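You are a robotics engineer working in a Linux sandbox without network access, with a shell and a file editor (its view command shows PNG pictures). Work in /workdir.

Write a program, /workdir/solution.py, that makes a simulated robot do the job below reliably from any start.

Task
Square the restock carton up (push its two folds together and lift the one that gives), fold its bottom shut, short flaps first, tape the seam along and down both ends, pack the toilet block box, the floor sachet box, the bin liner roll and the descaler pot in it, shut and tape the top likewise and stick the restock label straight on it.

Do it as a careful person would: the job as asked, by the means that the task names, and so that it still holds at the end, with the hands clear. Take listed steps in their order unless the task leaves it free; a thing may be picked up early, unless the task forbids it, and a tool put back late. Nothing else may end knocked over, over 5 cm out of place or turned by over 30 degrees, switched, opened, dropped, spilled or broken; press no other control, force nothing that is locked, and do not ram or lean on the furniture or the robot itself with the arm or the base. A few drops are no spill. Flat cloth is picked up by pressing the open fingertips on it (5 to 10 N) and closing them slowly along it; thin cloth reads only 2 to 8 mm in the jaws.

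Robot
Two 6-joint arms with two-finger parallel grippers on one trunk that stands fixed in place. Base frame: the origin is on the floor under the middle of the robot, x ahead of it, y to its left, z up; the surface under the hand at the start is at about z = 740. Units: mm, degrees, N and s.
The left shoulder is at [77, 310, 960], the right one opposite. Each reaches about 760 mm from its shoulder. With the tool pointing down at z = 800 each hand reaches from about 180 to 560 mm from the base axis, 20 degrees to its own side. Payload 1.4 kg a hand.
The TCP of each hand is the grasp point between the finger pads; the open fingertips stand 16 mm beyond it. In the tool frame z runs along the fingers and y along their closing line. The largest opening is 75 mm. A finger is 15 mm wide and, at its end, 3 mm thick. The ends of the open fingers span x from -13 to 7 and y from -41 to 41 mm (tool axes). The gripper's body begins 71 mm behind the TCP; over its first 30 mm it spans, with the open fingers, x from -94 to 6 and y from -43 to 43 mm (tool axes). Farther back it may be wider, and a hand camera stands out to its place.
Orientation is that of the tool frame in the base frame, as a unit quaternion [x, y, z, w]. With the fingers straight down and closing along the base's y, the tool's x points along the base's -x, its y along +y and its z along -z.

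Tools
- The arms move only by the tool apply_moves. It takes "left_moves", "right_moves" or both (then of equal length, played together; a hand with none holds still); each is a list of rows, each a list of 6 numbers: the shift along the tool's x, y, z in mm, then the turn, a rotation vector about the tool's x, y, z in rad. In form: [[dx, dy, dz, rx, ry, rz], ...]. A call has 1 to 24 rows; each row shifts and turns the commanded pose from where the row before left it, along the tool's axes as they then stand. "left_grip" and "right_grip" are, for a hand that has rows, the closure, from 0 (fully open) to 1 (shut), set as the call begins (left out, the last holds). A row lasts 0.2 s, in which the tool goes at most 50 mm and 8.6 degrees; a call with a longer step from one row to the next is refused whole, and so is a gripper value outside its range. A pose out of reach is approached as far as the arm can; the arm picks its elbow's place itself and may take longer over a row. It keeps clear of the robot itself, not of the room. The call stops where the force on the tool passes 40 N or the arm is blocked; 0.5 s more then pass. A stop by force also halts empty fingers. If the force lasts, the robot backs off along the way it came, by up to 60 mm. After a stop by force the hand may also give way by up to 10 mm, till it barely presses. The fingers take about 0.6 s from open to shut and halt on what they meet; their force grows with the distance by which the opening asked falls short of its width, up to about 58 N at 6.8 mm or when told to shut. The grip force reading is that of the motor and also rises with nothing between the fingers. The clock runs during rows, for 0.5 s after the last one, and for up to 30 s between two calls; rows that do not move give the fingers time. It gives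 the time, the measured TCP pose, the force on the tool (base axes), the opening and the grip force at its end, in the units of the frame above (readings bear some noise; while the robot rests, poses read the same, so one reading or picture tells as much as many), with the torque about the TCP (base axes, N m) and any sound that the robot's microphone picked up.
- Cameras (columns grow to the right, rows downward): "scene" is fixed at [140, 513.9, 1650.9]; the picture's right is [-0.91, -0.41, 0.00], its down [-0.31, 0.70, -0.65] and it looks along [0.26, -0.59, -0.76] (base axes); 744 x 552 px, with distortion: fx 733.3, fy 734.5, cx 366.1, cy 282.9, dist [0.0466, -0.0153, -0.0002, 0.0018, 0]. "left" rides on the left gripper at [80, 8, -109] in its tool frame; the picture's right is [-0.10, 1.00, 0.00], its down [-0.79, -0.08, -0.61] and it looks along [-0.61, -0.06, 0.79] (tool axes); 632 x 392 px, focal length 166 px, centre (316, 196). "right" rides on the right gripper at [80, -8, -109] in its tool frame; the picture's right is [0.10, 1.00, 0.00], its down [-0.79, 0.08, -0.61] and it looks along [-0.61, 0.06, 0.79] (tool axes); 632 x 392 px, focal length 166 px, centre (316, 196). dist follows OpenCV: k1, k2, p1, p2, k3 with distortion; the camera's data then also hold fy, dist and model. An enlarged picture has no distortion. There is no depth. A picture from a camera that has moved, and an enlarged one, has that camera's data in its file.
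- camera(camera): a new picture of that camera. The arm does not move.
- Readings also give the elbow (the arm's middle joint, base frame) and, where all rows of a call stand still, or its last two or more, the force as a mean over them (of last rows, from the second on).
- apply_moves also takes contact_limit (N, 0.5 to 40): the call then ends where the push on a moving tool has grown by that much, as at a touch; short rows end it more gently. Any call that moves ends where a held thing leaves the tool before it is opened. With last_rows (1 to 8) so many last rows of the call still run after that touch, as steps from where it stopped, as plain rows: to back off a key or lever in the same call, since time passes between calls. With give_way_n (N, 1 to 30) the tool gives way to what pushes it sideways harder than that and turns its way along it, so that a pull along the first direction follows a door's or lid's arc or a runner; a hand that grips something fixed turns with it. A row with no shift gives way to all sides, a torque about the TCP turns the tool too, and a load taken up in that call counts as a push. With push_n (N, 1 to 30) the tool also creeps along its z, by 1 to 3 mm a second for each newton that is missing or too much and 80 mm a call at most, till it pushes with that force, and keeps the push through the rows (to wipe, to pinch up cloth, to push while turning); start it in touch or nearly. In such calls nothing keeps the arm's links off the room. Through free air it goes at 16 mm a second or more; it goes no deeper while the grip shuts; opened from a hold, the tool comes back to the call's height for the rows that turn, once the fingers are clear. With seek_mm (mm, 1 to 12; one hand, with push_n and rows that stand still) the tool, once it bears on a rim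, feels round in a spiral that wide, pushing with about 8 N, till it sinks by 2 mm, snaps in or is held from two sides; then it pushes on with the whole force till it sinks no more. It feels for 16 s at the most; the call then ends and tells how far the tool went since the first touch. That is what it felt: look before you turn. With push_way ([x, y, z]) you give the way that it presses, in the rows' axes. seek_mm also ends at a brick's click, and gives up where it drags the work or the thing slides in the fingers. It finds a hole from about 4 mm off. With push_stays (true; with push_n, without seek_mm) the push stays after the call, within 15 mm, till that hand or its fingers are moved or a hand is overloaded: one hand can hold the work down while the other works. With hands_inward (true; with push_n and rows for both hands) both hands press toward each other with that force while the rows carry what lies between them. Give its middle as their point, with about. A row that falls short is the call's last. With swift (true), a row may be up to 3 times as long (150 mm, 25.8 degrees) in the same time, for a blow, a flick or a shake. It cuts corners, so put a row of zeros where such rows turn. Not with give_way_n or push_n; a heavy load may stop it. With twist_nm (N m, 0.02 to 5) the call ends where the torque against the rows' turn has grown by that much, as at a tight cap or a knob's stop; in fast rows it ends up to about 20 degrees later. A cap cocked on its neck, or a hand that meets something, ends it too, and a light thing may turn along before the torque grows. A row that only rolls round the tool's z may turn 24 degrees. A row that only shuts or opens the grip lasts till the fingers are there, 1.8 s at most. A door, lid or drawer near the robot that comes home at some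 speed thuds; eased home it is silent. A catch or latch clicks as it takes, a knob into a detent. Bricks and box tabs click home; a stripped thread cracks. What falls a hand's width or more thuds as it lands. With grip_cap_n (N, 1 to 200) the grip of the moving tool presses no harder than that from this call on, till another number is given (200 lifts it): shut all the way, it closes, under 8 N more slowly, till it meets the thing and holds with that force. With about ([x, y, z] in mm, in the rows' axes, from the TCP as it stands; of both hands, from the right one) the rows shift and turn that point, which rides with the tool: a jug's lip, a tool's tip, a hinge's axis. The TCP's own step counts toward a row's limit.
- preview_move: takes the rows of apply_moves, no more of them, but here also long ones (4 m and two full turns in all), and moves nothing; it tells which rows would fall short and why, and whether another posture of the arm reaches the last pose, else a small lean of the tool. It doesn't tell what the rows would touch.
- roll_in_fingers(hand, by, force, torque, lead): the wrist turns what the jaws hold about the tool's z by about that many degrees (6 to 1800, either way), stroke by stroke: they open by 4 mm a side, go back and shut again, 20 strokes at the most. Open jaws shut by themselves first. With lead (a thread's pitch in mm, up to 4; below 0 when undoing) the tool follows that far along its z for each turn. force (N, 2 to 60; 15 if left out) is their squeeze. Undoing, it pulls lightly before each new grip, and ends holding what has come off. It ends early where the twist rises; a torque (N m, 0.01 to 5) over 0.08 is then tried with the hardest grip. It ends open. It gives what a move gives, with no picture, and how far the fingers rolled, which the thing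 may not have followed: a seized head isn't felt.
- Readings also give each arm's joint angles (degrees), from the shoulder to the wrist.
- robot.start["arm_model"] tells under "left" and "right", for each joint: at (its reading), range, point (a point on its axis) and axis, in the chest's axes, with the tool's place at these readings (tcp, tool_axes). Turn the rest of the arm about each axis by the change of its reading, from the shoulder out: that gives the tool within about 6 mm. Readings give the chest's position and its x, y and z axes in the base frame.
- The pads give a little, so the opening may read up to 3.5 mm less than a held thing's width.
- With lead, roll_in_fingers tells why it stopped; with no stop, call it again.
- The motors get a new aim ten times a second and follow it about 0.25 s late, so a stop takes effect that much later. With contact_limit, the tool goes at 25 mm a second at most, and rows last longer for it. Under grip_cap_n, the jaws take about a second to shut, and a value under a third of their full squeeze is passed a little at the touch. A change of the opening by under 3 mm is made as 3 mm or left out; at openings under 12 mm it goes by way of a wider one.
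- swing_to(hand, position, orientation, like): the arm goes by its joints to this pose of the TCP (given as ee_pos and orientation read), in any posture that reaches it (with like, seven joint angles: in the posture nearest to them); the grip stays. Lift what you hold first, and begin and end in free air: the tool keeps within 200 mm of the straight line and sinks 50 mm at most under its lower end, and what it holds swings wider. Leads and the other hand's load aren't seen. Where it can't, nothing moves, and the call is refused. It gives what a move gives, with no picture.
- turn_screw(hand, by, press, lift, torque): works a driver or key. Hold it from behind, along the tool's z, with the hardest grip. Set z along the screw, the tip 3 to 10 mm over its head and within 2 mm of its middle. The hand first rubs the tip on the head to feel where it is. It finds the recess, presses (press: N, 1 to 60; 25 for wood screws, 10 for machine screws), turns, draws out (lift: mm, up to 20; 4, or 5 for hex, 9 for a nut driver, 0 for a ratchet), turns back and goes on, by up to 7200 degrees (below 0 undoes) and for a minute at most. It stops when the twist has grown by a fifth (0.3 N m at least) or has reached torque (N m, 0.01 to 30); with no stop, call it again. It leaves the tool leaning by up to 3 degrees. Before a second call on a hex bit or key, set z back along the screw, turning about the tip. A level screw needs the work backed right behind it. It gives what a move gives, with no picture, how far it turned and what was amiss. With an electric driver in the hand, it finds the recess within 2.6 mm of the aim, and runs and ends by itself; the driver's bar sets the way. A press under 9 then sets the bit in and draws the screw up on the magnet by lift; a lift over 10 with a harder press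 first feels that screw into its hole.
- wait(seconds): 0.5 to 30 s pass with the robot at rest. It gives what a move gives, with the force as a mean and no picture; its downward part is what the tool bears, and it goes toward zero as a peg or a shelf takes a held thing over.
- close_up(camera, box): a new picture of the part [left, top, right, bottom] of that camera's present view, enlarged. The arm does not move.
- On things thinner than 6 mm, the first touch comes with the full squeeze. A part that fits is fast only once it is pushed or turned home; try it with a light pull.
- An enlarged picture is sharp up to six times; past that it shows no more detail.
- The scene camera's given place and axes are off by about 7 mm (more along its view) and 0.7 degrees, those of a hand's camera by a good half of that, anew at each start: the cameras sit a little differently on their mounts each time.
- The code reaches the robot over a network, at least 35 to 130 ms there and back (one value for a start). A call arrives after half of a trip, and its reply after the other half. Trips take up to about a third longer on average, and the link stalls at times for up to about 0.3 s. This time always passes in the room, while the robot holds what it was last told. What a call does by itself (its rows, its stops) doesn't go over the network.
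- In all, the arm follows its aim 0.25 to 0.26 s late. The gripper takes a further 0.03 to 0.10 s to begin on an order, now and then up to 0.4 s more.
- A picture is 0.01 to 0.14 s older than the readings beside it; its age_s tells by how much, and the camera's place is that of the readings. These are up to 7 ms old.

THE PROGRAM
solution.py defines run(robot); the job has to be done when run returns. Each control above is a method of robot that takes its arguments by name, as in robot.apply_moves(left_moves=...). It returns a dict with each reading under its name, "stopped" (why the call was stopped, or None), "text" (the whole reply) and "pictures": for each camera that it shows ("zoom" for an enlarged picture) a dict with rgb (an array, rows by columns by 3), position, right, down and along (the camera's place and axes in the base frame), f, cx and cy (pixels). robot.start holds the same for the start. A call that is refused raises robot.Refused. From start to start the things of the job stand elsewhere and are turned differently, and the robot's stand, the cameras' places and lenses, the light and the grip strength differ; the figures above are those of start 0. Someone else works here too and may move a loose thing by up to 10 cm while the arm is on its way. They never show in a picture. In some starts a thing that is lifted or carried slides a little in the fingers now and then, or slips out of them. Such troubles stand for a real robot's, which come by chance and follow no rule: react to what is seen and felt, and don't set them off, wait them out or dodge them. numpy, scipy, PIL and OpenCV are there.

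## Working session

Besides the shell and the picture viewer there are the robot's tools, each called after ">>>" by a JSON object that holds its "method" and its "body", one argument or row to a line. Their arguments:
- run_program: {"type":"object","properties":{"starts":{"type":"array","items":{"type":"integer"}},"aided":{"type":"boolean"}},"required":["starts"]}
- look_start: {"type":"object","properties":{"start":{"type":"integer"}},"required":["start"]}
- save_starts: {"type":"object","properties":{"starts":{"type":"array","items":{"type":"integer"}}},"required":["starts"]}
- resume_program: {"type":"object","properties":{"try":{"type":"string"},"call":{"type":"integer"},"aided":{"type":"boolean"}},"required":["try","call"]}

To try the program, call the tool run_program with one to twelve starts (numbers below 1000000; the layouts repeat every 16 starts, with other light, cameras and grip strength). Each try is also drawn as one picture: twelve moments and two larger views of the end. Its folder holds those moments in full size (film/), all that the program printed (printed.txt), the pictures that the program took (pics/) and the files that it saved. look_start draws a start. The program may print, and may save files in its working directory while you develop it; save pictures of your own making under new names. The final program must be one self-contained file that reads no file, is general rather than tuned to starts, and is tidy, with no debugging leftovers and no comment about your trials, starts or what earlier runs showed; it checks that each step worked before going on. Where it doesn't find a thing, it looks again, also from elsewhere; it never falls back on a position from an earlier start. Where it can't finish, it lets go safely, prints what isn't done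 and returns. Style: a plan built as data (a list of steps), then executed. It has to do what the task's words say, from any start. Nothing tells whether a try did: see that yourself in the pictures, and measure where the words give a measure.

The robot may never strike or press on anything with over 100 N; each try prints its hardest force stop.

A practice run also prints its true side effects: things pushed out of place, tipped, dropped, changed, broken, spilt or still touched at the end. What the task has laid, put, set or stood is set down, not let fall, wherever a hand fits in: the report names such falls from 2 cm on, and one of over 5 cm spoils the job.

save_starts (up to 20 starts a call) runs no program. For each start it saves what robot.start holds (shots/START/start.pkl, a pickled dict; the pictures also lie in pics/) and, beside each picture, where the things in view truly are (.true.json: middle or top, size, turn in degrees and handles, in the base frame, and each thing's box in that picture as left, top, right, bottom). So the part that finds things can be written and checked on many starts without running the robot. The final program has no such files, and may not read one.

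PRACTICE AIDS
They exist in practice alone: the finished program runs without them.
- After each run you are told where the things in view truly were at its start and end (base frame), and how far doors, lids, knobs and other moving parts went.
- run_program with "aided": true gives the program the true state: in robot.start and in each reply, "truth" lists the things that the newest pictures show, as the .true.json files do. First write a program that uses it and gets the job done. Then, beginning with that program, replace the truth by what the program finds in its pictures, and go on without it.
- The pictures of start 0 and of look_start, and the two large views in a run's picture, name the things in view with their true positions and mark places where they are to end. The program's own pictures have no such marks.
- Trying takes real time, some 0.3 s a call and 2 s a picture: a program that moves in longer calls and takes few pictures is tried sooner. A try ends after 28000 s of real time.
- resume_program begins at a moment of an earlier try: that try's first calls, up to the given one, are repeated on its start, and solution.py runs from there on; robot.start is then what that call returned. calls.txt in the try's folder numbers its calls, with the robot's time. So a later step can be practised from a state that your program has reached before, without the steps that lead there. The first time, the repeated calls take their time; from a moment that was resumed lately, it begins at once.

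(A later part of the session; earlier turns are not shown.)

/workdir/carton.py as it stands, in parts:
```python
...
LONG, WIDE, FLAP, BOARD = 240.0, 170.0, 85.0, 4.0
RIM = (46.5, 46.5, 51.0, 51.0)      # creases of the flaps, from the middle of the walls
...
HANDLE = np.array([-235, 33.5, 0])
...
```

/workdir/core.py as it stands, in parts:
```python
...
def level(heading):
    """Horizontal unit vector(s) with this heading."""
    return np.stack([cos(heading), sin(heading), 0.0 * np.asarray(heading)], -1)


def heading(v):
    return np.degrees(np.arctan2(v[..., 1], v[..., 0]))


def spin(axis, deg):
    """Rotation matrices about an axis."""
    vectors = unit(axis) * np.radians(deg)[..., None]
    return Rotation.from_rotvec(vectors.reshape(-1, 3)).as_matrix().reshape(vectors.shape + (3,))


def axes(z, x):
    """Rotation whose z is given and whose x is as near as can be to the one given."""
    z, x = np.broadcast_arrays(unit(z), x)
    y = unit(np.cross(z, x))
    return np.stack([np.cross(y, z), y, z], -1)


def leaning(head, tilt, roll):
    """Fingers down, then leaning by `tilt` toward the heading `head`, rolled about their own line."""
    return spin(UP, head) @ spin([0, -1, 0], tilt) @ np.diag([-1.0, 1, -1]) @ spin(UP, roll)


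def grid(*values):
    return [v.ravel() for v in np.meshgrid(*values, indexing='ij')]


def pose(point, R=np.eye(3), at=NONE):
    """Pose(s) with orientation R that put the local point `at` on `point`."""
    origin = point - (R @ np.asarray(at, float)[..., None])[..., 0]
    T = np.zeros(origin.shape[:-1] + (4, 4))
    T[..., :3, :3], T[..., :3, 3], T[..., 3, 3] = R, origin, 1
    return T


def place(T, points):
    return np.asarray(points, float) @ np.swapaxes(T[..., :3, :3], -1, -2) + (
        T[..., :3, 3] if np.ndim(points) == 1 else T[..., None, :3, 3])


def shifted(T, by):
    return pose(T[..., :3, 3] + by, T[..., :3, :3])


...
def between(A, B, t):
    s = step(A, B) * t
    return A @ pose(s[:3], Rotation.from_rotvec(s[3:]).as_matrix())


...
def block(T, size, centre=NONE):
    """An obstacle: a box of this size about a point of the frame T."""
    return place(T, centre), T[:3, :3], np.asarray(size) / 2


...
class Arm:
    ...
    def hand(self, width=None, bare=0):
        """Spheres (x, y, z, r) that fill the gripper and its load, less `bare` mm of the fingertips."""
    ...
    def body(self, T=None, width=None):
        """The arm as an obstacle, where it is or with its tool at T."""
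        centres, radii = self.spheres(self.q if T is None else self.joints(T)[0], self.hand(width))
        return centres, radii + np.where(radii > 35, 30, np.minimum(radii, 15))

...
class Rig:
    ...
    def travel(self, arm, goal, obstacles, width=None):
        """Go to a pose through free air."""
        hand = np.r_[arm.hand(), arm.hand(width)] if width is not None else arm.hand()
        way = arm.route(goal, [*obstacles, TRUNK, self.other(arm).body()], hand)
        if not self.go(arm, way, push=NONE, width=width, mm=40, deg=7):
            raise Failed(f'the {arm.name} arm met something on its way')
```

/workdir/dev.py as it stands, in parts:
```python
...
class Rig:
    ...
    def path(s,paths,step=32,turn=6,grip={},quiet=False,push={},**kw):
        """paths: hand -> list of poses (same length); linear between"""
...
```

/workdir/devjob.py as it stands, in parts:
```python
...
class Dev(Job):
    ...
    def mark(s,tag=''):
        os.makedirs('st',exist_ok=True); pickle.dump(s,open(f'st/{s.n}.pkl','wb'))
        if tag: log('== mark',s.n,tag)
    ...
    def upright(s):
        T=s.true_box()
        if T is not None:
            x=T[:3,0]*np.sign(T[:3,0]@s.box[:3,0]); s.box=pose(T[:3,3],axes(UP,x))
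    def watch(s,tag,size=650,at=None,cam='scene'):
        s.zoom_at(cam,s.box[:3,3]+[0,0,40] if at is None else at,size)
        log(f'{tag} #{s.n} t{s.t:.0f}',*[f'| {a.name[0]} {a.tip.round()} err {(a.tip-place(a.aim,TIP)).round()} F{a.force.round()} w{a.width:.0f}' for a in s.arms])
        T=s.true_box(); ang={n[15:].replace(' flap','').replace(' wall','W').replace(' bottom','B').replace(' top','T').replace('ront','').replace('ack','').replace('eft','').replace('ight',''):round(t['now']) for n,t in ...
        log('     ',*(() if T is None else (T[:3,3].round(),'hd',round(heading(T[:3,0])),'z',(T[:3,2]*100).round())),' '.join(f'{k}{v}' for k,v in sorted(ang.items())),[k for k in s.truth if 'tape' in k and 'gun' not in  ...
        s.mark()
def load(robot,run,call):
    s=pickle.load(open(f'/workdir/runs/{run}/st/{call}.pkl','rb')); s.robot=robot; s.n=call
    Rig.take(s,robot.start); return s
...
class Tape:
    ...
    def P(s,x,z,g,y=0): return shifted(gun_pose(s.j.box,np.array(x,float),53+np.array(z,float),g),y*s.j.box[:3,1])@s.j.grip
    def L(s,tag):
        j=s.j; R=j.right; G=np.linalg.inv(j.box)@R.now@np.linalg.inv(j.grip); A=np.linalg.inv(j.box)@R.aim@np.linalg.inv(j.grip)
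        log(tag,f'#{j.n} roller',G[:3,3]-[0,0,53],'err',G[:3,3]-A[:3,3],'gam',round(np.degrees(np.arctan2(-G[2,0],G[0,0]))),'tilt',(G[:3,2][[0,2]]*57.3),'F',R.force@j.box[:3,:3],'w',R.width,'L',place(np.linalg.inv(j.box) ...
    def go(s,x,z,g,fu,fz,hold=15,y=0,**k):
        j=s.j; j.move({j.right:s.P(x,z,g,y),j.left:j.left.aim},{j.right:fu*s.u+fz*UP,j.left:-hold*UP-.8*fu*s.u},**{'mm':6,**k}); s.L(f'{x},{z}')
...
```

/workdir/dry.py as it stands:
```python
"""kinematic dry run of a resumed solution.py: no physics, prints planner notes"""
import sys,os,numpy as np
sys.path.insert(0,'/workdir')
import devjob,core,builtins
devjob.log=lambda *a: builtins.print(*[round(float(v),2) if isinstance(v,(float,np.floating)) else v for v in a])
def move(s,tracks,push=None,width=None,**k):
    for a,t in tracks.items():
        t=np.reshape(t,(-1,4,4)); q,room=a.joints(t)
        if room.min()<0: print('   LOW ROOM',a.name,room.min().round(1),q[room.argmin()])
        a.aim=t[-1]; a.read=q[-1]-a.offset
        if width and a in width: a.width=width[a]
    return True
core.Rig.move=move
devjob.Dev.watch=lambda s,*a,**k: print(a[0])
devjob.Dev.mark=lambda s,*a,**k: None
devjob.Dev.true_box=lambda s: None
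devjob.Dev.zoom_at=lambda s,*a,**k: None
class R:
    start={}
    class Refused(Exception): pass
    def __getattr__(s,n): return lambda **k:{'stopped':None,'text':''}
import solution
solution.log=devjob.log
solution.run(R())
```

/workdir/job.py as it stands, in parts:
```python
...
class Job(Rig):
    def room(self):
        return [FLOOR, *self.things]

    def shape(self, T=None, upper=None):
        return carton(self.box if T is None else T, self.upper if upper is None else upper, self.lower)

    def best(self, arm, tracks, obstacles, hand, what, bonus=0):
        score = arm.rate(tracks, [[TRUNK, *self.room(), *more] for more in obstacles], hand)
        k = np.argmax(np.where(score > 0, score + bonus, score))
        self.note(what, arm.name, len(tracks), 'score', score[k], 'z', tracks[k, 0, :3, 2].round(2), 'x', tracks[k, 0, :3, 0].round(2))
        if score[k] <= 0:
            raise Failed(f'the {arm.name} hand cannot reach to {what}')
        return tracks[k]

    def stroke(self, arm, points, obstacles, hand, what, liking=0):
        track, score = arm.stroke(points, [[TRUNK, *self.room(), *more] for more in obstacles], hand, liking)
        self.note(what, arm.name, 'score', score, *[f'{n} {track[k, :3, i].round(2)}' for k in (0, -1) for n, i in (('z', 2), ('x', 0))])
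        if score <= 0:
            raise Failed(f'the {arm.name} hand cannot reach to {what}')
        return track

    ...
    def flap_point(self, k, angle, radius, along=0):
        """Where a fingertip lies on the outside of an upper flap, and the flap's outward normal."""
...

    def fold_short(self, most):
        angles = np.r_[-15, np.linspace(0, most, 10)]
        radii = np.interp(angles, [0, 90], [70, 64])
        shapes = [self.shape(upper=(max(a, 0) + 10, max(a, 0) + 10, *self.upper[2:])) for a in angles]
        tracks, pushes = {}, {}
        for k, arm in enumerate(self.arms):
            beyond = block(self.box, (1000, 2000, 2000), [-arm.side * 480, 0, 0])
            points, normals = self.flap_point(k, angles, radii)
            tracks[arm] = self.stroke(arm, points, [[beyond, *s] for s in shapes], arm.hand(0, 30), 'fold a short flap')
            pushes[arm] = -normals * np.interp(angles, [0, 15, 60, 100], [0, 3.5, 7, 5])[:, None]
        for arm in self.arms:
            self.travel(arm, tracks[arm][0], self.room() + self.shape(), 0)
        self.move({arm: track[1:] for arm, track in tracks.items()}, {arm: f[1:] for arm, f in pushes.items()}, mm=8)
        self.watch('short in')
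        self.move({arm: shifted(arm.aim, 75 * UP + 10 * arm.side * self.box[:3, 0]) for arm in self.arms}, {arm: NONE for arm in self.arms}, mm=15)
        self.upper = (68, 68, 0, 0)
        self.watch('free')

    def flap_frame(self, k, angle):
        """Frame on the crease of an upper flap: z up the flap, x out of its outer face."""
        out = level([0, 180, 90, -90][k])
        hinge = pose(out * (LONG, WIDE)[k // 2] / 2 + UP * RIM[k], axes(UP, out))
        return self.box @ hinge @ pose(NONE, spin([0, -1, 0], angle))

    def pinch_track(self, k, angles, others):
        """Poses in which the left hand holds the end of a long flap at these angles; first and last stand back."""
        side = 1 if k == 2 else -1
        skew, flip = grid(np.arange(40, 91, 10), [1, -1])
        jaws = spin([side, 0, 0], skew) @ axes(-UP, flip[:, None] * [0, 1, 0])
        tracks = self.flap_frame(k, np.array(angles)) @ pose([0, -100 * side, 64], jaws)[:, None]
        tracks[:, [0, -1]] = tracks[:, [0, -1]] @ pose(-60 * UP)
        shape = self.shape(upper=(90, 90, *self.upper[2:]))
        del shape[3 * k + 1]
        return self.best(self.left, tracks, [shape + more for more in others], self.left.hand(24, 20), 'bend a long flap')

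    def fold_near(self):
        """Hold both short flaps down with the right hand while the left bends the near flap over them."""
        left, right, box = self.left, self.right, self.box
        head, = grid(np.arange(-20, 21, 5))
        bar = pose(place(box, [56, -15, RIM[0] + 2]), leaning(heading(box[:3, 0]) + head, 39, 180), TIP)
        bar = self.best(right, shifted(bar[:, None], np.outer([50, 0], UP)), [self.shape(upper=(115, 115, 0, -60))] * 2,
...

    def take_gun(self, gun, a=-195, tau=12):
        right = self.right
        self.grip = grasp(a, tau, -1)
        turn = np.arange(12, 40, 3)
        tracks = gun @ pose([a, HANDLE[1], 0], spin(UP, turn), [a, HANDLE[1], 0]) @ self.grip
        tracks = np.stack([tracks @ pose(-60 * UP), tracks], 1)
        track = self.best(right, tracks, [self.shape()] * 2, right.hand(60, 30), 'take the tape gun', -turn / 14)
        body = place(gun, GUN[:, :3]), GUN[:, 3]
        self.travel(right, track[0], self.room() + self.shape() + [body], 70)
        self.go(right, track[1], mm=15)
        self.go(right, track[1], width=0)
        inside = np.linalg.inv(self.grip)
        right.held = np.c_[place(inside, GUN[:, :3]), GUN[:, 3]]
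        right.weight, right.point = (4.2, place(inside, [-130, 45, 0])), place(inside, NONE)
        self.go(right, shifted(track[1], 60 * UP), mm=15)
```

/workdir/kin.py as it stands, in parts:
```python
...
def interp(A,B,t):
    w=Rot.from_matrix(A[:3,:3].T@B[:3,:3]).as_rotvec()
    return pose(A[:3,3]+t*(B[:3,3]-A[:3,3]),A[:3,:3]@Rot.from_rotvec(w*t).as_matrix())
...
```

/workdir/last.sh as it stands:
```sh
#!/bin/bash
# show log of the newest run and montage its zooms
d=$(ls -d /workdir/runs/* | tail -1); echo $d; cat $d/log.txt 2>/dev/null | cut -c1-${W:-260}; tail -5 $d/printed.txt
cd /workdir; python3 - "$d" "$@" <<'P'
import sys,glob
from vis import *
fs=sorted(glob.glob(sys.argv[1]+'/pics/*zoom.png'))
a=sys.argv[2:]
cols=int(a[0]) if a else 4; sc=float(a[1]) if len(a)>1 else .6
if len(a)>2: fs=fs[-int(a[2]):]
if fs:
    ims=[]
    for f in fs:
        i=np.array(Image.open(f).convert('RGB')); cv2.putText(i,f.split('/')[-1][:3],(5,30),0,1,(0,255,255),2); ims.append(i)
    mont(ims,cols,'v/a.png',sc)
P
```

View /workdir/v/a.png

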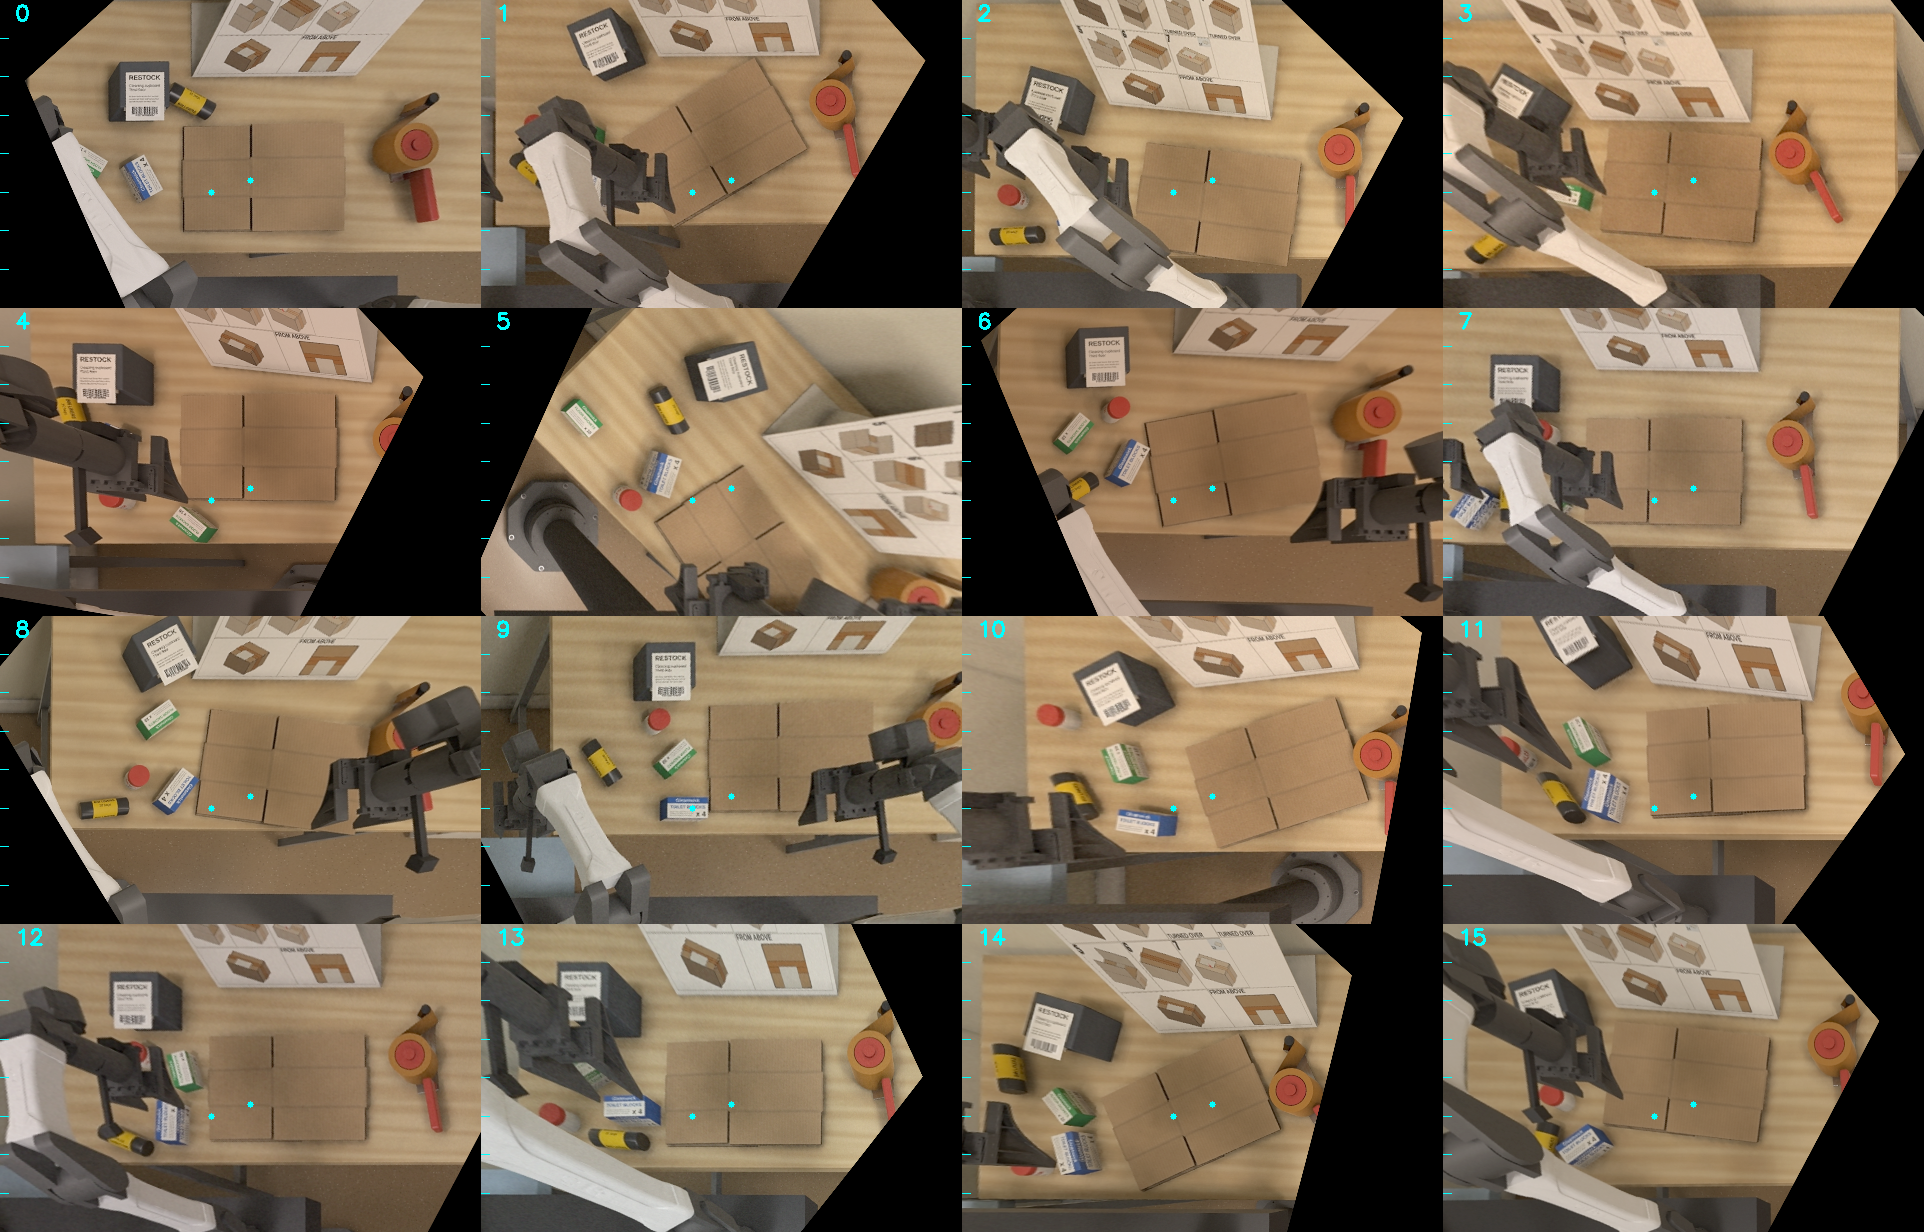

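```bash
cd /workdir
python3 - <<'E'
import re
s=open('job.py').read()
a=s.index('    def fold_short'); b=s.index('    def take_gun')
new='''    def fold_short(self, most):
        angles = np.r_[-15, np.linspace(0, most, 10)]
        radii = np.interp(angles, [0, 90], [70, 64])
        shapes = [self.shape(upper=(max(a, 0) + 10, max(a, 0) + 10, *self.upper[2:])) for a in angles]
        tracks, pushes = {}, {}
        for k, arm in enumerate(self.arms):
            beyond = block(self.box, (300, 300, 2000), [-arm.side * 130, 0, 0])
            points, normals = self.flap_point(k, angles, radii)
            others = [[self.left.body(T, 0)] for T in tracks[self.left]] if k else [[beyond]] * len(angles)
            tracks[arm] = self.stroke(arm, points, [s + o for s, o in zip(shapes, others)], arm.hand(0, 30), 'fold a short flap')
            pushes[arm] = -normals * np.interp(angles, [0, 15, 60, 100], [0, 3.5, 7, 5])[:, None]
        for arm in self.arms:
            self.travel(arm, tracks[arm][0], self.room() + self.shape(), 0)
        self.move({arm: track[1:] for arm, track in tracks.items()}, {arm: f[1:] for arm, f in pushes.items()}, mm=8)
        self.watch('short in')
        self.move({arm: shifted(arm.aim, 75 * UP + 10 * arm.side * self.box[:3, 0]) for arm in self.arms}, {arm: NONE for arm in self.arms}, mm=15)
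        self.upper = (68, 68, 0, 0)
        self.watch('free')

    def flap_frame(self, k, angle):
        """Frame on the crease of an upper flap, in the carton's axes: z up the flap, x out of its outer face."""
        out = level([0, 180, 90, -90][k])
        hinge = pose(out * (LONG, WIDE)[k // 2] / 2 + UP * RIM[k], axes(UP, out))
        return hinge @ pose(NONE, spin([0, -1, 0], angle))

    def pinch_track(self, k, angles, boxes, others):
        """Poses in which the left hand holds the end of a long flap at these angles; first and last stand back."""
        side = 1 if k == 2 else -1
        skew, flip = grid(np.arange(30, 91, 10), [1, -1])
        jaws = spin([side, 0, 0], skew) @ axes(-UP, flip[:, None] * [0, 1, 0])
        tracks = boxes @ self.flap_frame(k, np.array(angles)) @ pose([0, -100 * side, 64], jaws)[:, None]
        tracks[:, [0, -1]] = tracks[:, [0, -1]] @ pose(-60 * UP)
        shapes = [self.shape(T, (90, 90, *self.upper[2:])) for T in boxes]
        shapes = [shape[:3 * k + 1] + shape[3 * k + 2:] + more for shape, more in zip(shapes, others)]
        return self.best(self.left, tracks, shapes, self.left.hand(24, 20), 'bend a long flap')

    def fold_near(self, goal):
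        """Hold both short flaps down with the right hand while the left bends the near flap over them
        and draws the carton round by it."""
        left, right, box = self.left, self.right, self.box
        head, = grid(np.arange(-20, 21, 5))
        bar = pose(place(box, [56, -15, RIM[0] + 2]), leaning(heading(box[:3, 0]) + head, 39, 180), TIP)
        bar = self.best(right, shifted(bar[:, None], np.outer([50, 0], UP)), [self.shape(upper=(115, 115, 0, -60))] * 2,
                        right.hand(0, 20), 'hold the short flaps', -np.abs(head) / 20)
        boxes = np.array([box] * 6 + [between(box, goal, 0.5)] + [goal] * 3)
        track = self.pinch_track(2, [0, 0, 20, 38, 66, 38, 38, 38, 57, 57], boxes, [[right.body(bar[1], 0)]] * 4 + [[]] * 6)
        self.travel(left, track[0], self.room() + self.shape(), 50)
        self.travel(right, bar[0], self.room() + self.shape(), 0)
        self.go(left, track[1], mm=15)
        self.go(left, track[1], width=0)
        self.go(left, track[1], push=-7 * UP)
        self.go(right, bar[1], push=-3 * UP, mm=8)
        self.go(left, track[2:4], push=-6 * UP, mm=6, deg=3)
        self.go(right, shifted(bar[1] @ pose(-20 * UP), 80 * UP), push=NONE, mm=12)
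        self.go(left, track[4], push=-5 * UP, mm=6, deg=3)
        self.watch('bent')
        self.go(left, track[5], push=NONE, mm=8, deg=4)
        self.watch('slack')
        self.go(left, track[6:8], mm=10, deg=3)
        self.box = goal
        self.watch('turned')
        self.go(left, track[8], push=-5 * UP, mm=6, deg=3)
        self.upper = (88, 88, 55, 0)
        angles = np.r_[30, 45, 57, 70, 80, 90]
        points, normals = self.flap_point(2, angles, 64, -70)
        forces = -normals * np.array([0, 0, 3, 5, 6, 9])[:, None]
        shapes = [self.shape(upper=(90, 90, max(a, 55) + 8, 0)) + [left.body()] for a in angles]
        near = self.stroke(right, points, shapes, right.hand(0, 20), 'fold a long flap')
        self.travel(right, near[0], self.room() + self.shape(), 0)
        self.go(right, near[1:3], push=forces[1:3], mm=8)
        self.go(left, left.aim, push=NONE, width=30)
        self.go(left, track[9], mm=12)
        self.go(right, near[3:], push=forces[3:], mm=8)
        self.upper = (90, 90, 90, 0)
        self.watch('near shut')

    def fold_far(self):
        left, right = self.left, self.right
        track = self.pinch_track(3, [0, 0, 25, 50, 70, 50, 36, 36], np.array([self.box] * 8), [[right.body()]] * 8)
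        self.travel(left, track[0], self.room() + self.shape(), 50)
        self.go(left, track[1], mm=15)
        self.go(left, track[1], width=0)
        self.go(left, track[2:5], push=np.outer([-5, -5, -5], UP), mm=6, deg=3)
        self.watch('bent')
        self.go(left, track[5:7], push=NONE, mm=8, deg=4)
        self.go(left, left.aim, width=30)
        self.go(left, track[7], mm=12)
        self.upper = (90, 90, 90, 36)
        self.watch('free')

    def hold_flaps(self):
        """Shut the far flap with the open left hand, which then bears on both sides of the seam."""
        left, right, box = self.left, self.right, self.box
        angles = np.r_[10, 30, 45, 60, 75, 90]
        points, normals = self.flap_point(3, angles, 64, 85)
        tilt, flip = grid(np.arange(0, 61, 10), [0, 180])
        R = leaning(heading(box[:3, 0]) + 180, tilt, flip)
        tracks = pose(points + 22 * box[:3, 1] - 2 * normals, R[:, None], TIP)
        shapes = [self.shape(upper=(90, 90, 90, 90)) + [right.body()] for a in angles]
        track = self.best(left, tracks, shapes, left.hand(44, 25), 'hold the flaps')
        forces = -normals * np.array([0, 0, 2.5, 5, 6.5, 10])[:, None]
        self.travel(left, track[0], self.room() + self.shape(), 44)
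        self.go(left, track[1:], push=forces[1:], mm=8)
        self.watch('far shut')
        self.move({left: left.aim, right: right.aim}, {left: -15 * UP, right: NONE})
        self.go(right, shifted(right.aim, 40 * UP), mm=12)
        self.upper = (90, 90, 90, 90)
        self.watch('held')

'''
open('job.py','w').write(s[:a]+new+s[b:])
E
cat > solution.py <<'E'
import sys; sys.path.insert(0,'/workdir')
from devjob import *
@guard
def run(robot):
    j=load(robot,'029_start0',97); j.upright(); j.upper=(68,68,0,0)
    j.fold_near(pose([440,-150,876],spin(UP,128))); j.upright(); j.fold_far(); j.upright(); j.hold_flaps(); j.upright()
    j.mark('held')
    j.take_gun(pose([360,-604,769],spin(UP,10),HANDLE),tau=20)
    t=Tape(j); j.travel(j.right,t.P(-165,-60,85),j.room()+j.shape())
    j.watch('ready')
E
python3 dry.py
```

```text
   hold the short flaps right 9 score 0.95 z [-0.1  0.6 -0.8] x [-0.1  0.8  0.6]
   bend a long flap left 14 score 0.56 z [ 0.1 -1.  -0.2] x [-0.   0.2 -1. ]
bent
slack
turned
   fold a long flap right score 1.77 z [ 0.4  0.  -0.9] x [-0.9  0.  -0.4] z [ 0.4  0.  -0.9] x [-0.9  0.  -0.4]
near shut
   bend a long flap left 14 score 0.28 z [ 0.5 -0.7 -0.5] x [-0.3  0.4 -0.9]
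bent
free
   hold the flaps left 14 score 1.2 z [ 0.3 -0.4 -0.9] x [-0.5  0.7 -0.5]
far shut
held
   take the tape gun right 10 score 1.68 z [ 0.3  0.2 -0.9] x [0.8 0.6 0.3]
ready
```

>>> {"method": "resume_program", "body": {
  "try": "029_start0",
  "call": 97,
  "aided": true
}}

```text
start 0: the program ran to its end; ended at 261 s after 46 calls; force stops 0; side effects: restock carton back bottom is still touched; restock carton front bottom is still touched; tape gun is still touched; picture: runs/042_start0/film.png
truly, at the start (base frame, mm): restock carton middle [420.0, -135.0, 742.0], turned -90.0 degrees; toilet block box middle [415.0, 100.0, 760.0], turned 28.0 degrees; restock carton inside top [375.0, -135.0, 828.0], turned -90.0 degrees; floor sachet box middle [458.0, 237.0, 758.0], turned 58.0 degrees; bin liner roll middle [613.0, -26.0, 758.0], turned -118.0 degrees; descaler pot middle [323.0, 236.0, 760.0], turned -176.0 degrees; restock label middle [595.0, 115.0, 815.0], turned -90.0 degrees; restock carton back bottom flap middle [326.0, -305.0, 752.0], turned to 0.0 degrees (shut 90.0, open 0.0); red tape gun middle [449.0, -571.0, 769.0], turned 10.0 degrees; restock carton back wall middle [420.0, -305.0, 752.0], turned to 178.0 degrees (shut 90.0, open 0.0); restock carton back top flap middle [514.0, -305.0, 752.0], turned to 0.0 degrees (shut 90.0, open 0.0); restock carton front bottom flap middle [326.0, -135.0, 742.0], turned to 0.0 degrees (shut 90.0, open 0.0)
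truly, at the end (base frame, mm): restock carton middle [373.0, -201.0, 876.0], turned -51.0 degrees; toilet block box middle [415.0, 100.0, 760.0], turned 28.0 degrees; floor sachet box middle [458.0, 237.0, 758.0], turned 58.0 degrees; bin liner roll middle [615.0, -26.0, 758.0], turned -116.0 degrees; descaler pot middle [323.0, 236.0, 760.0], turned -176.0 degrees; restock label middle [595.0, 115.0, 815.0], turned -90.0 degrees; restock carton left bottom flap middle [392.0, -86.0, 923.0], turned to 90.0 degrees (shut 90.0, open 0.0); restock carton left wall middle [365.0, -52.0, 876.0], turned to 89.4 degrees (shut 90.0, open 0.0); red tape gun middle [581.0, -320.0, 991.0], turned 122.0 degrees; restock carton back bottom flap middle [476.0, -120.0, 928.0], turned to 88.8 degrees (shut 90.0, open 0.0); restock carton front bottom flap middle [407.0, -173.0, 927.0], turned to 90.3 degrees (shut 90.0, open 0.0); restock carton back wall middle [509.0, -93.0, 876.0], turned to 90.6 degrees (shut 90.0, open 0.0); restock carton left top flap middle [365.0, -52.0, 786.0], turned to 0.4 degrees (shut 90.0, open 0.0); restock carton right bottom flap middle [491.0, -208.0, 923.0], turned to 90.0 degrees (shut 90.0, open 0.0); restock carton right wall middle [518.0, -242.0, 876.0], turned to 89.4 degrees (shut 90.0, open 0.0); restock carton back top flap middle [510.0, -93.0, 783.0], turned to -0.2 degrees (shut 90.0, open 0.0)
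truly, parts that move: restock carton back bottom flap turns from 90 (shut) to 0 (open) degrees: 0 at the start, -1.4 to 88.8 on the way, 88.8 at the end; restock carton back wall turns from 90 (shut) to 0 (open) degrees: 178 at the start, 90.1 to 178 on the way, 90.6 at the end; restock carton back top flap turns from 90 (shut) to 0 (open) degrees: 0 at the start, -0.2 to 1.8 on the way, -0.2 at the end; restock carton front bottom flap turns from 90 (shut) to 0 (open) degrees: 0 at the start, -1.4 to 90.3 on the way, 90.3 at the end; restock carton left bottom flap turns from 90 (shut) to 0 (open) degrees: 64.8 at the start, 64.8 to 97.5 on the way, 90 at the end; restock carton right bottom flap turns from 90 (shut) to 0 (open) degrees: 78.9 at the start, 78.9 to 97.9 on the way, 90 at the end; restock carton left wall turns from 90 (shut) to 0 (open) degrees: 88.3 at the start, 88.2 to 89.9 on the way, 89.4 at the end; restock carton right wall turns from 90 (shut) to 0 (open) degrees: 88.3 at the start, 88.2 to 89.9 on the way, 89.4 at the end
```

```bash
cd /workdir; ./last.sh 3 .6
```

```text
/workdir/runs/042_start0
   hold the short flaps right 9 score 1.22 z [-0.1  0.6 -0.8] x [-0.1  0.8  0.6]
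   bend a long flap left 14 score 0.56 z [ 0.2 -1.  -0.2] x [-0.   0.2 -1. ]
bent #108 t191 | l [377. -62. 952.] err [-2. -1. -1.] F[-4.  2.  6.] w3 | r [ 426.  -99. 1019.] err [-1. -2. -1.] F[ 1.  0. -2.] w0
      [ 421. -141.  876.] hd 99 z [  -1.    0. -100.] bB-1 bW90 fB65 fT0 lB88 lT0 lW90 rB88 rW90 
slack #110 t193 | l [362. -65. 977.] err [ 1. -1.  1.] F[ 3. -2.  0.] w3 | r [ 426.  -99. 1019.] err [-1. -2. -1.] F[ 1. -0. -2.] w0
      [ 424. -140.  878.] hd 99 z [  -2.   -0. -100.] bB-1 bW90 fB37 fT0 lB87 lT0 lW90 rB86 rW90 
turned #112 t196 | l [ 352. -109.  977.] err [2. 1. 0.] F[ 2. -0.  1.] w3 | r [ 426.  -99. 1020.] err [-1. -2. -1.] F[ 1.  0. -1.] w0
      [ 443. -144.  876.] hd 128 z [  -1.   -0. -100.] bB-1 bW90 fB37 fT0 lB87 lT0 lW90 rB86 rW90 
   fold a long flap right score 1.77 z [ 0.4  0.  -0.9] x [-0.9  0.  -0.4] z [ 0.4  0.  -0.9] x [-0.9  0.  -0.4]
near shut #119 t209 | l [332. -50. 966.] err [ 0. -1. -1.] F[ 2. -3. -3.] w30 | r [ 465. -218.  932.] err [-1.  0.  0.] F[ 3.  1. 14.] w0
      [ 444. -145.  876.] hd 128 z [  -0.   -1. -100.] bB-1 bW90 fB90 fT0 lB90 lW90 rB90 rT0 rW90 
   bend a long flap left 14 score 0.28 z [ 0.5 -0.7 -0.5] x [-0.3  0.4 -0.9]
bent #125 t222 | l [414. -55. 946.] err [ 1.  2. -1.] F[ 2. -1.  7.] w3 | r [ 466. -218.  932.] err [-1.  0.  0.] F[ 2.  0. 12.] w0
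      [ 444. -145.  876.] hd 129 z [  -0.   -0. -100.] bB71 bW91 fB90 lB90 lT0 lW89 rB90 rT0 rW89 
free #129 t227 | l [ 384.  -15. 1000.] err [ 1. -1.  1.] F[ 5. -5. -0.] w30 | r [ 465. -218.  932.] err [-1.  0.  0.] F[ 2. -0. 12.] w0
      [ 443. -145.  876.] hd 129 z [  -0.   -0. -100.] bB34 bW91 fB90 fT0 lB90 lW89 rB90 rT0 rW89 
   hold the flaps left 14 score 1.2 z [ 0.3 -0.4 -0.9] x [-0.5  0.7 -0.5]
far shut #132 t236 | l [396. -73. 935.] err [6. 6. 5.] F[ 4. -2. 14.] w44 | r [ 464. -219.  932.] err [-2. -1.  0.] F[ 2. -1. 12.] w0
      [ 442. -146.  876.] hd 129 z [  -0.   -0. -100.] bB88 bW91 fB90 lB90 lT0 lW89 rB90 rT0 rW89 
held #135 t239 | l [395. -73. 934.] err [5. 7. 3.] F[ 1.  1. 17.] w44 | r [ 464. -219.  969.] err [-2. -1. -3.] F[-8. -2. -4.] w0
      [ 443. -146.  876.] hd 129 z [   0.    0. -100.] bB88 bT1 bW91 fB90 lB90 lT0 lW89 rB90 rW89 
== mark 135 held
   take the tape gun right 10 score 1.68 z [ 0.3  0.2 -0.9] x [0.8 0.6 0.3]
ready #143 t260 | l [394. -74. 934.] err [4. 6. 3.] F[ 1.  2. 17.] w44 | r [ 586. -305. 1050.] err [-1.  1. -7.] F[ 3. -2. -4.] w22
      [ 441. -147.  876.] hd 129 z [  -0.    0. -100.] bB89 bW91 fB90 lB90 lT0 lW89 rB90 rW89 
```

View /workdir/v/a.png

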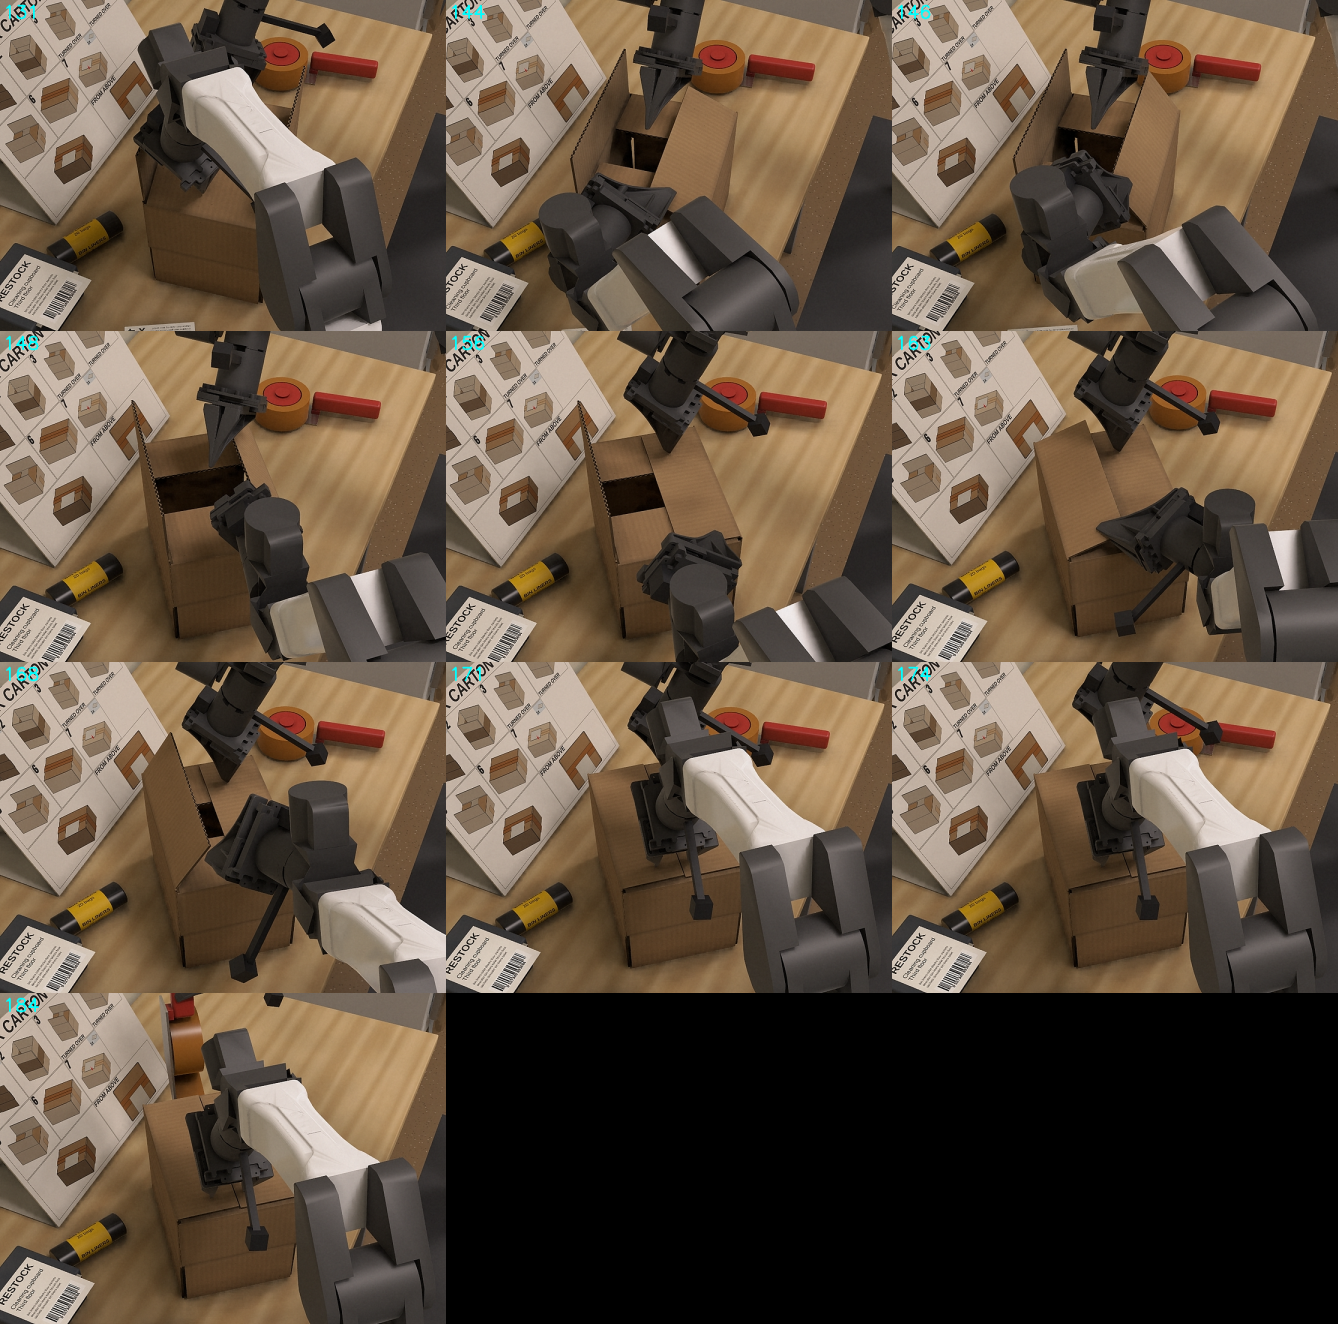

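```bash
cd /workdir && cat > solution.py <<'E'
import sys; sys.path.insert(0,'/workdir')
from devjob import *
@guard
def run(robot):
    j=load(robot,'042_start0',143); j.upright(); t=Tape(j); L,R=j.left,j.right; u=t.u
    t.go(-132,-58,85,0,0); t.go(-131,-58,85,5,0)
    for z in (-35,-12): t.go(-131,z,85,5,.7)
    t.go(-130,-4,85,1.5,.7); t.go(-128,5,86,1,.5); t.go(-120,10,88,.7,0); t.go(-112,10,90,.5,-.5); t.go(-112,10,90,0,-7,12)
    for x in (-70,-30,10): t.go(x,10,95,.5,-7,12)
    j.watch('half',450)
    X=[10,60,112,132,132,132]; Z=[10,10,10,0,-58,-58]; G=[95,110,130,140,140,125]
    bodies=[R.body(t.P(x,z,g)) for x,z,g in zip(X,Z,G)]
    x,k=grid([70,95],np.arange(len(STANCES)))
    T=pose(place(j.box,np.c_[x,0*x-60,0*x+55]),STANCES[k],TIP)
    hold=j.best(L,T[:,None],[j.shape()+bodies],L.hand(0,20),'hold',-STANCES[k,2,2])[0]
    j.go(L,L.aim,push=NONE); j.go(L,shifted(L.aim,25*UP+10*u),mm=10)
    j.watch('left off',450)
    j.travel(L,shifted(hold,25*UP),j.room()+j.shape(),0)
    j.go(L,hold,mm=8); j.go(L,hold,push=-12*UP)
    j.watch('second hold',450)
    for x,g in ((50,107),(85,120),(112,130)): t.go(x,10,g,.5,-7,10)
    j.watch('edge',450)
E
python3 dry.py | cut -c1-150 | grep -v roller
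```

```text
half
   hold left 10620 score 0.75 z [-0.1 -0.7 -0.7] x [-0.4  0.6 -0.7]
left off
second hold
edge
```

>>> {"method": "resume_program", "body": {
  "try": "042_start0",
  "call": 143,
  "aided": true
}}

```text
start 0: the program ran to its end; ended at 297 s after 24 calls; force stops 0; side effects: restock carton back bottom is still touched; tape gun is still touched; picture: runs/043_start0/film.png
truly, at the start (base frame, mm): restock carton middle [420.0, -135.0, 742.0], turned -90.0 degrees; toilet block box middle [415.0, 100.0, 760.0], turned 28.0 degrees; restock carton inside top [375.0, -135.0, 828.0], turned -90.0 degrees; floor sachet box middle [458.0, 237.0, 758.0], turned 58.0 degrees; bin liner roll middle [613.0, -26.0, 758.0], turned -118.0 degrees; descaler pot middle [323.0, 236.0, 760.0], turned -176.0 degrees; restock label middle [595.0, 115.0, 815.0], turned -90.0 degrees; restock carton back bottom flap middle [326.0, -305.0, 752.0], turned to 0.0 degrees (shut 90.0, open 0.0); red tape gun middle [449.0, -571.0, 769.0], turned 10.0 degrees; restock carton back wall middle [420.0, -305.0, 752.0], turned to 178.0 degrees (shut 90.0, open 0.0); restock carton back top flap middle [514.0, -305.0, 752.0], turned to 0.0 degrees (shut 90.0, open 0.0); restock carton front bottom flap middle [326.0, -135.0, 742.0], turned to 0.0 degrees (shut 90.0, open 0.0)
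truly, at the end (base frame, mm): restock carton middle [373.0, -201.0, 876.0], turned -51.0 degrees; toilet block box middle [415.0, 100.0, 760.0], turned 28.0 degrees; floor sachet box middle [458.0, 237.0, 758.0], turned 58.0 degrees; bin liner roll middle [615.0, -26.0, 758.0], turned -116.0 degrees; descaler pot middle [323.0, 236.0, 760.0], turned -176.0 degrees; restock label middle [595.0, 115.0, 815.0], turned -90.0 degrees; restock carton left bottom flap middle [392.0, -86.0, 923.0], turned to 90.0 degrees (shut 90.0, open 0.0); restock carton back bottom flap middle [476.0, -120.0, 927.0], turned to 90.1 degrees (shut 90.0, open 0.0); red tape gun middle [339.0, -25.0, 1079.0], turned -51.0 degrees; restock carton back wall middle [509.0, -93.0, 876.0], turned to 90.6 degrees (shut 90.0, open 0.0); restock carton left wall middle [365.0, -52.0, 876.0], turned to 89.4 degrees (shut 90.0, open 0.0); restock carton front bottom flap middle [407.0, -173.0, 927.0], turned to 90.3 degrees (shut 90.0, open 0.0); restock carton right bottom flap middle [491.0, -208.0, 923.0], turned to 90.0 degrees (shut 90.0, open 0.0); restock carton left top flap middle [365.0, -52.0, 786.0], turned to 0.4 degrees (shut 90.0, open 0.0); restock carton back top flap middle [510.0, -93.0, 783.0], turned to -0.2 degrees (shut 90.0, open 0.0); restock carton right wall middle [518.0, -241.0, 876.0], turned to 89.4 degrees (shut 90.0, open 0.0)
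truly, parts that move: restock carton back bottom flap turns from 90 (shut) to 0 (open) degrees: 0 at the start, -1.4 to 90.1 on the way, 90.1 at the end; restock carton back wall turns from 90 (shut) to 0 (open) degrees: 178 at the start, 90.1 to 178 on the way, 90.6 at the end; restock carton back top flap turns from 90 (shut) to 0 (open) degrees: 0 at the start, -1 to 1.8 on the way, -0.2 at the end; restock carton front bottom flap turns from 90 (shut) to 0 (open) degrees: 0 at the start, -1.4 to 90.3 on the way, 90.3 at the end; restock carton left bottom flap turns from 90 (shut) to 0 (open) degrees: 64.8 at the start, 64.8 to 97.5 on the way, 90 at the end; restock carton right bottom flap turns from 90 (shut) to 0 (open) degrees: 78.9 at the start, 78.9 to 97.9 on the way, 90 at the end; restock carton left wall turns from 90 (shut) to 0 (open) degrees: 88.3 at the start, 88.2 to 89.9 on the way, 89.4 at the end; restock carton right wall turns from 90 (shut) to 0 (open) degrees: 88.3 at the start, 88.2 to 89.9 on the way, 89.4 at the end
```

```bash
cd /workdir; ./last.sh 2 .9
```

```text
/workdir/runs/043_start0
-132,-58 #144 roller [-137.1    1.5  -56.9] err [-5.1  1.5  1.1] gam 85 tilt [0.4 0.2] F [-7.7 -2.9 -1.6] w 21.8 L [86.5 -8.6 57.4]
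-131,-58 #145 roller [-131.3    1.9  -56.1] err [-0.3  1.9  1.9] gam 85 tilt [0.1 0.1] F [-13.1  -4.5  -1.1] w 21.8 L [85.4 -9.  57.9]
  >> 146 264.9 ['heard: rip']
-131,-35 #146 roller [-131.2    1.7  -34.3] err [-0.2  1.7  0.7] gam 85 tilt [0.5 0.3] F [-5.8  0.1 -5.7] w 21.8 L [85.4 -9.  58. ]
  >> 147 266.2 ['heard: rip']
-131,-12 #147 roller [-131.1    1.2   -8.5] err [-0.1  1.2  3.5] gam 85 tilt [0.3 0.2] F [ 0.4  4.3 -9.3] w 21.8 L [85.4 -9.  58. ]
-130,-4 #148 roller [-133.5    0.9   -4.2] err [-3.5  0.9 -0.2] gam 86 tilt [0.5 0.1] F [ 3.1  3.3 -9. ] w 21.8 L [85.9 -8.7 57.6]
-128,5 #149 roller [-127.    -0.4    9.1] err [ 1.  -0.4  4.1] gam 86 tilt [-0.  0.] F [-2.6 -1.8 -4.2] w 21.8 L [86.  -8.5 57.7]
-120,10 #150 roller [-114.4   -1.1   15.7] err [ 5.6 -1.1  5.7] gam 87 tilt [-0.5 -0.4] F [-9.2 -5.2  2.1] w 21.8 L [86.3 -8.5 57.5]
-112,10 #151 roller [-104.1    0.3   15.5] err [7.9 0.3 5.5] gam 89 tilt [-0.5  0.1] F [-5.6 -2.5  0.9] w 21.8 L [86.3 -8.4 57.4]
  >> 152 271.7 ['heard: rip']
-112,10 #152 roller [-107.     0.3   12.6] err [5.  0.3 2.6] gam 89 tilt [-0.1 -0.2] F [-5.8 -3.3  7. ] w 21.8 L [86.  -8.1 58. ]
  >> 153 274.3 ['heard: rip']
-70,10 #153 roller [-73.2   0.   12.2] err [-3.2  0.   2.2] gam 96 tilt [ 0.3 -0.1] F [-5.2 -3.6  6.3] w 21.8 L [86.  -7.9 57.9]
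  >> 154 276.3 ['heard: rip']
-30,10 #154 roller [-33.1   0.9  12.2] err [-3.1  0.9  2.2] gam 95 tilt [ 0.  -0.1] F [-4.6 -3.7  5.8] w 21.8 L [86.  -7.8 57.9]
  >> 155 278.2 ['heard: rip']
10,10 #155 roller [ 7.9  1.4 11.9] err [-2.1  1.4  1.9] gam 95 tilt [ 0.1 -0.1] F [-2.1 -2.4  5.4] w 21.8 L [86.  -7.8 57.9]
half #156 t278 | l [393. -75. 934.] err [4. 5. 4.] F[-1.  4. 11.] w44 | r [ 454. -146. 1135.] err [-1. -2.  2.] F[ 3. -0.  5.] w22
      [ 440. -147.  876.] hd 129 z [   0.    0. -100.] bB90 bT-1 bW91 fB90 lB90 lT0 lW89 rB90 
   hold left 10620 score 0.75 z [-0.1 -0.7 -0.7] x [-0.4  0.6 -0.7]
left off #159 t282 | l [387. -70. 953.] err [ 3.  2. -3.] F[ 2. -2. -1.] w44 | r [ 454. -146. 1135.] err [-1. -2.  2.] F[ 3. -1.  5.] w22
      [ 441. -147.  876.] hd 129 z [   0.    0. -100.] bB90 bT-1 bW91 fB90 lB90 lT0 lW89 rB90 
second hold #163 t288 | l [448. -60. 934.] err [ 4. -5.  3.] F[ 2. -1. 14.] w0 | r [ 454. -146. 1135.] err [-1. -2.  2.] F[ 3. -0.  4.] w22
      [ 441. -147.  876.] hd 129 z [   0.    0. -100.] bB90 bT-1 bW91 fB90 lB90 lT0 lW89 rB90 
  >> 164 291.0 ['heard: rip, rip']
50,10 #164 roller [50.4  1.5 12.1] err [0.4 1.5 2.1] gam 107 tilt [ 0.  -0.1] F [-1.3 -2.1  3.3] w 21.8 L [ 62.2 -59.5  58.1]
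  >> 165 294.4 ['heard: rip']
85,10 #165 roller [78.3  2.  12. ] err [-6.7  2.   2. ] gam 121 tilt [0.7 0.2] F [-2.7  1.6  2.4] w 21.8 L [ 62.3 -59.5  58.1]
  >> 166 297.1 ['heard: rip, rip']
112,10 #166 roller [104.1   6.1  11. ] err [-7.9  6.1  1. ] gam 131 tilt [0.8 0.7] F [-5.2  3.8  0.3] w 21.8 L [ 62.3 -59.6  58.1]
edge #167 t297 | l [449. -61. 934.] err [ 5. -6.  3.] F[ 0. -1. 11.] w0 | r [ 320.   20. 1106.] err [ 1. -5. -1.] F[ 0. -6.  0.] w22
      [ 441. -147.  876.] hd 129 z [   0.    0. -100.] bB90 bT0 bW91 fB90 lB90 lT0 lW89 rB90 
```

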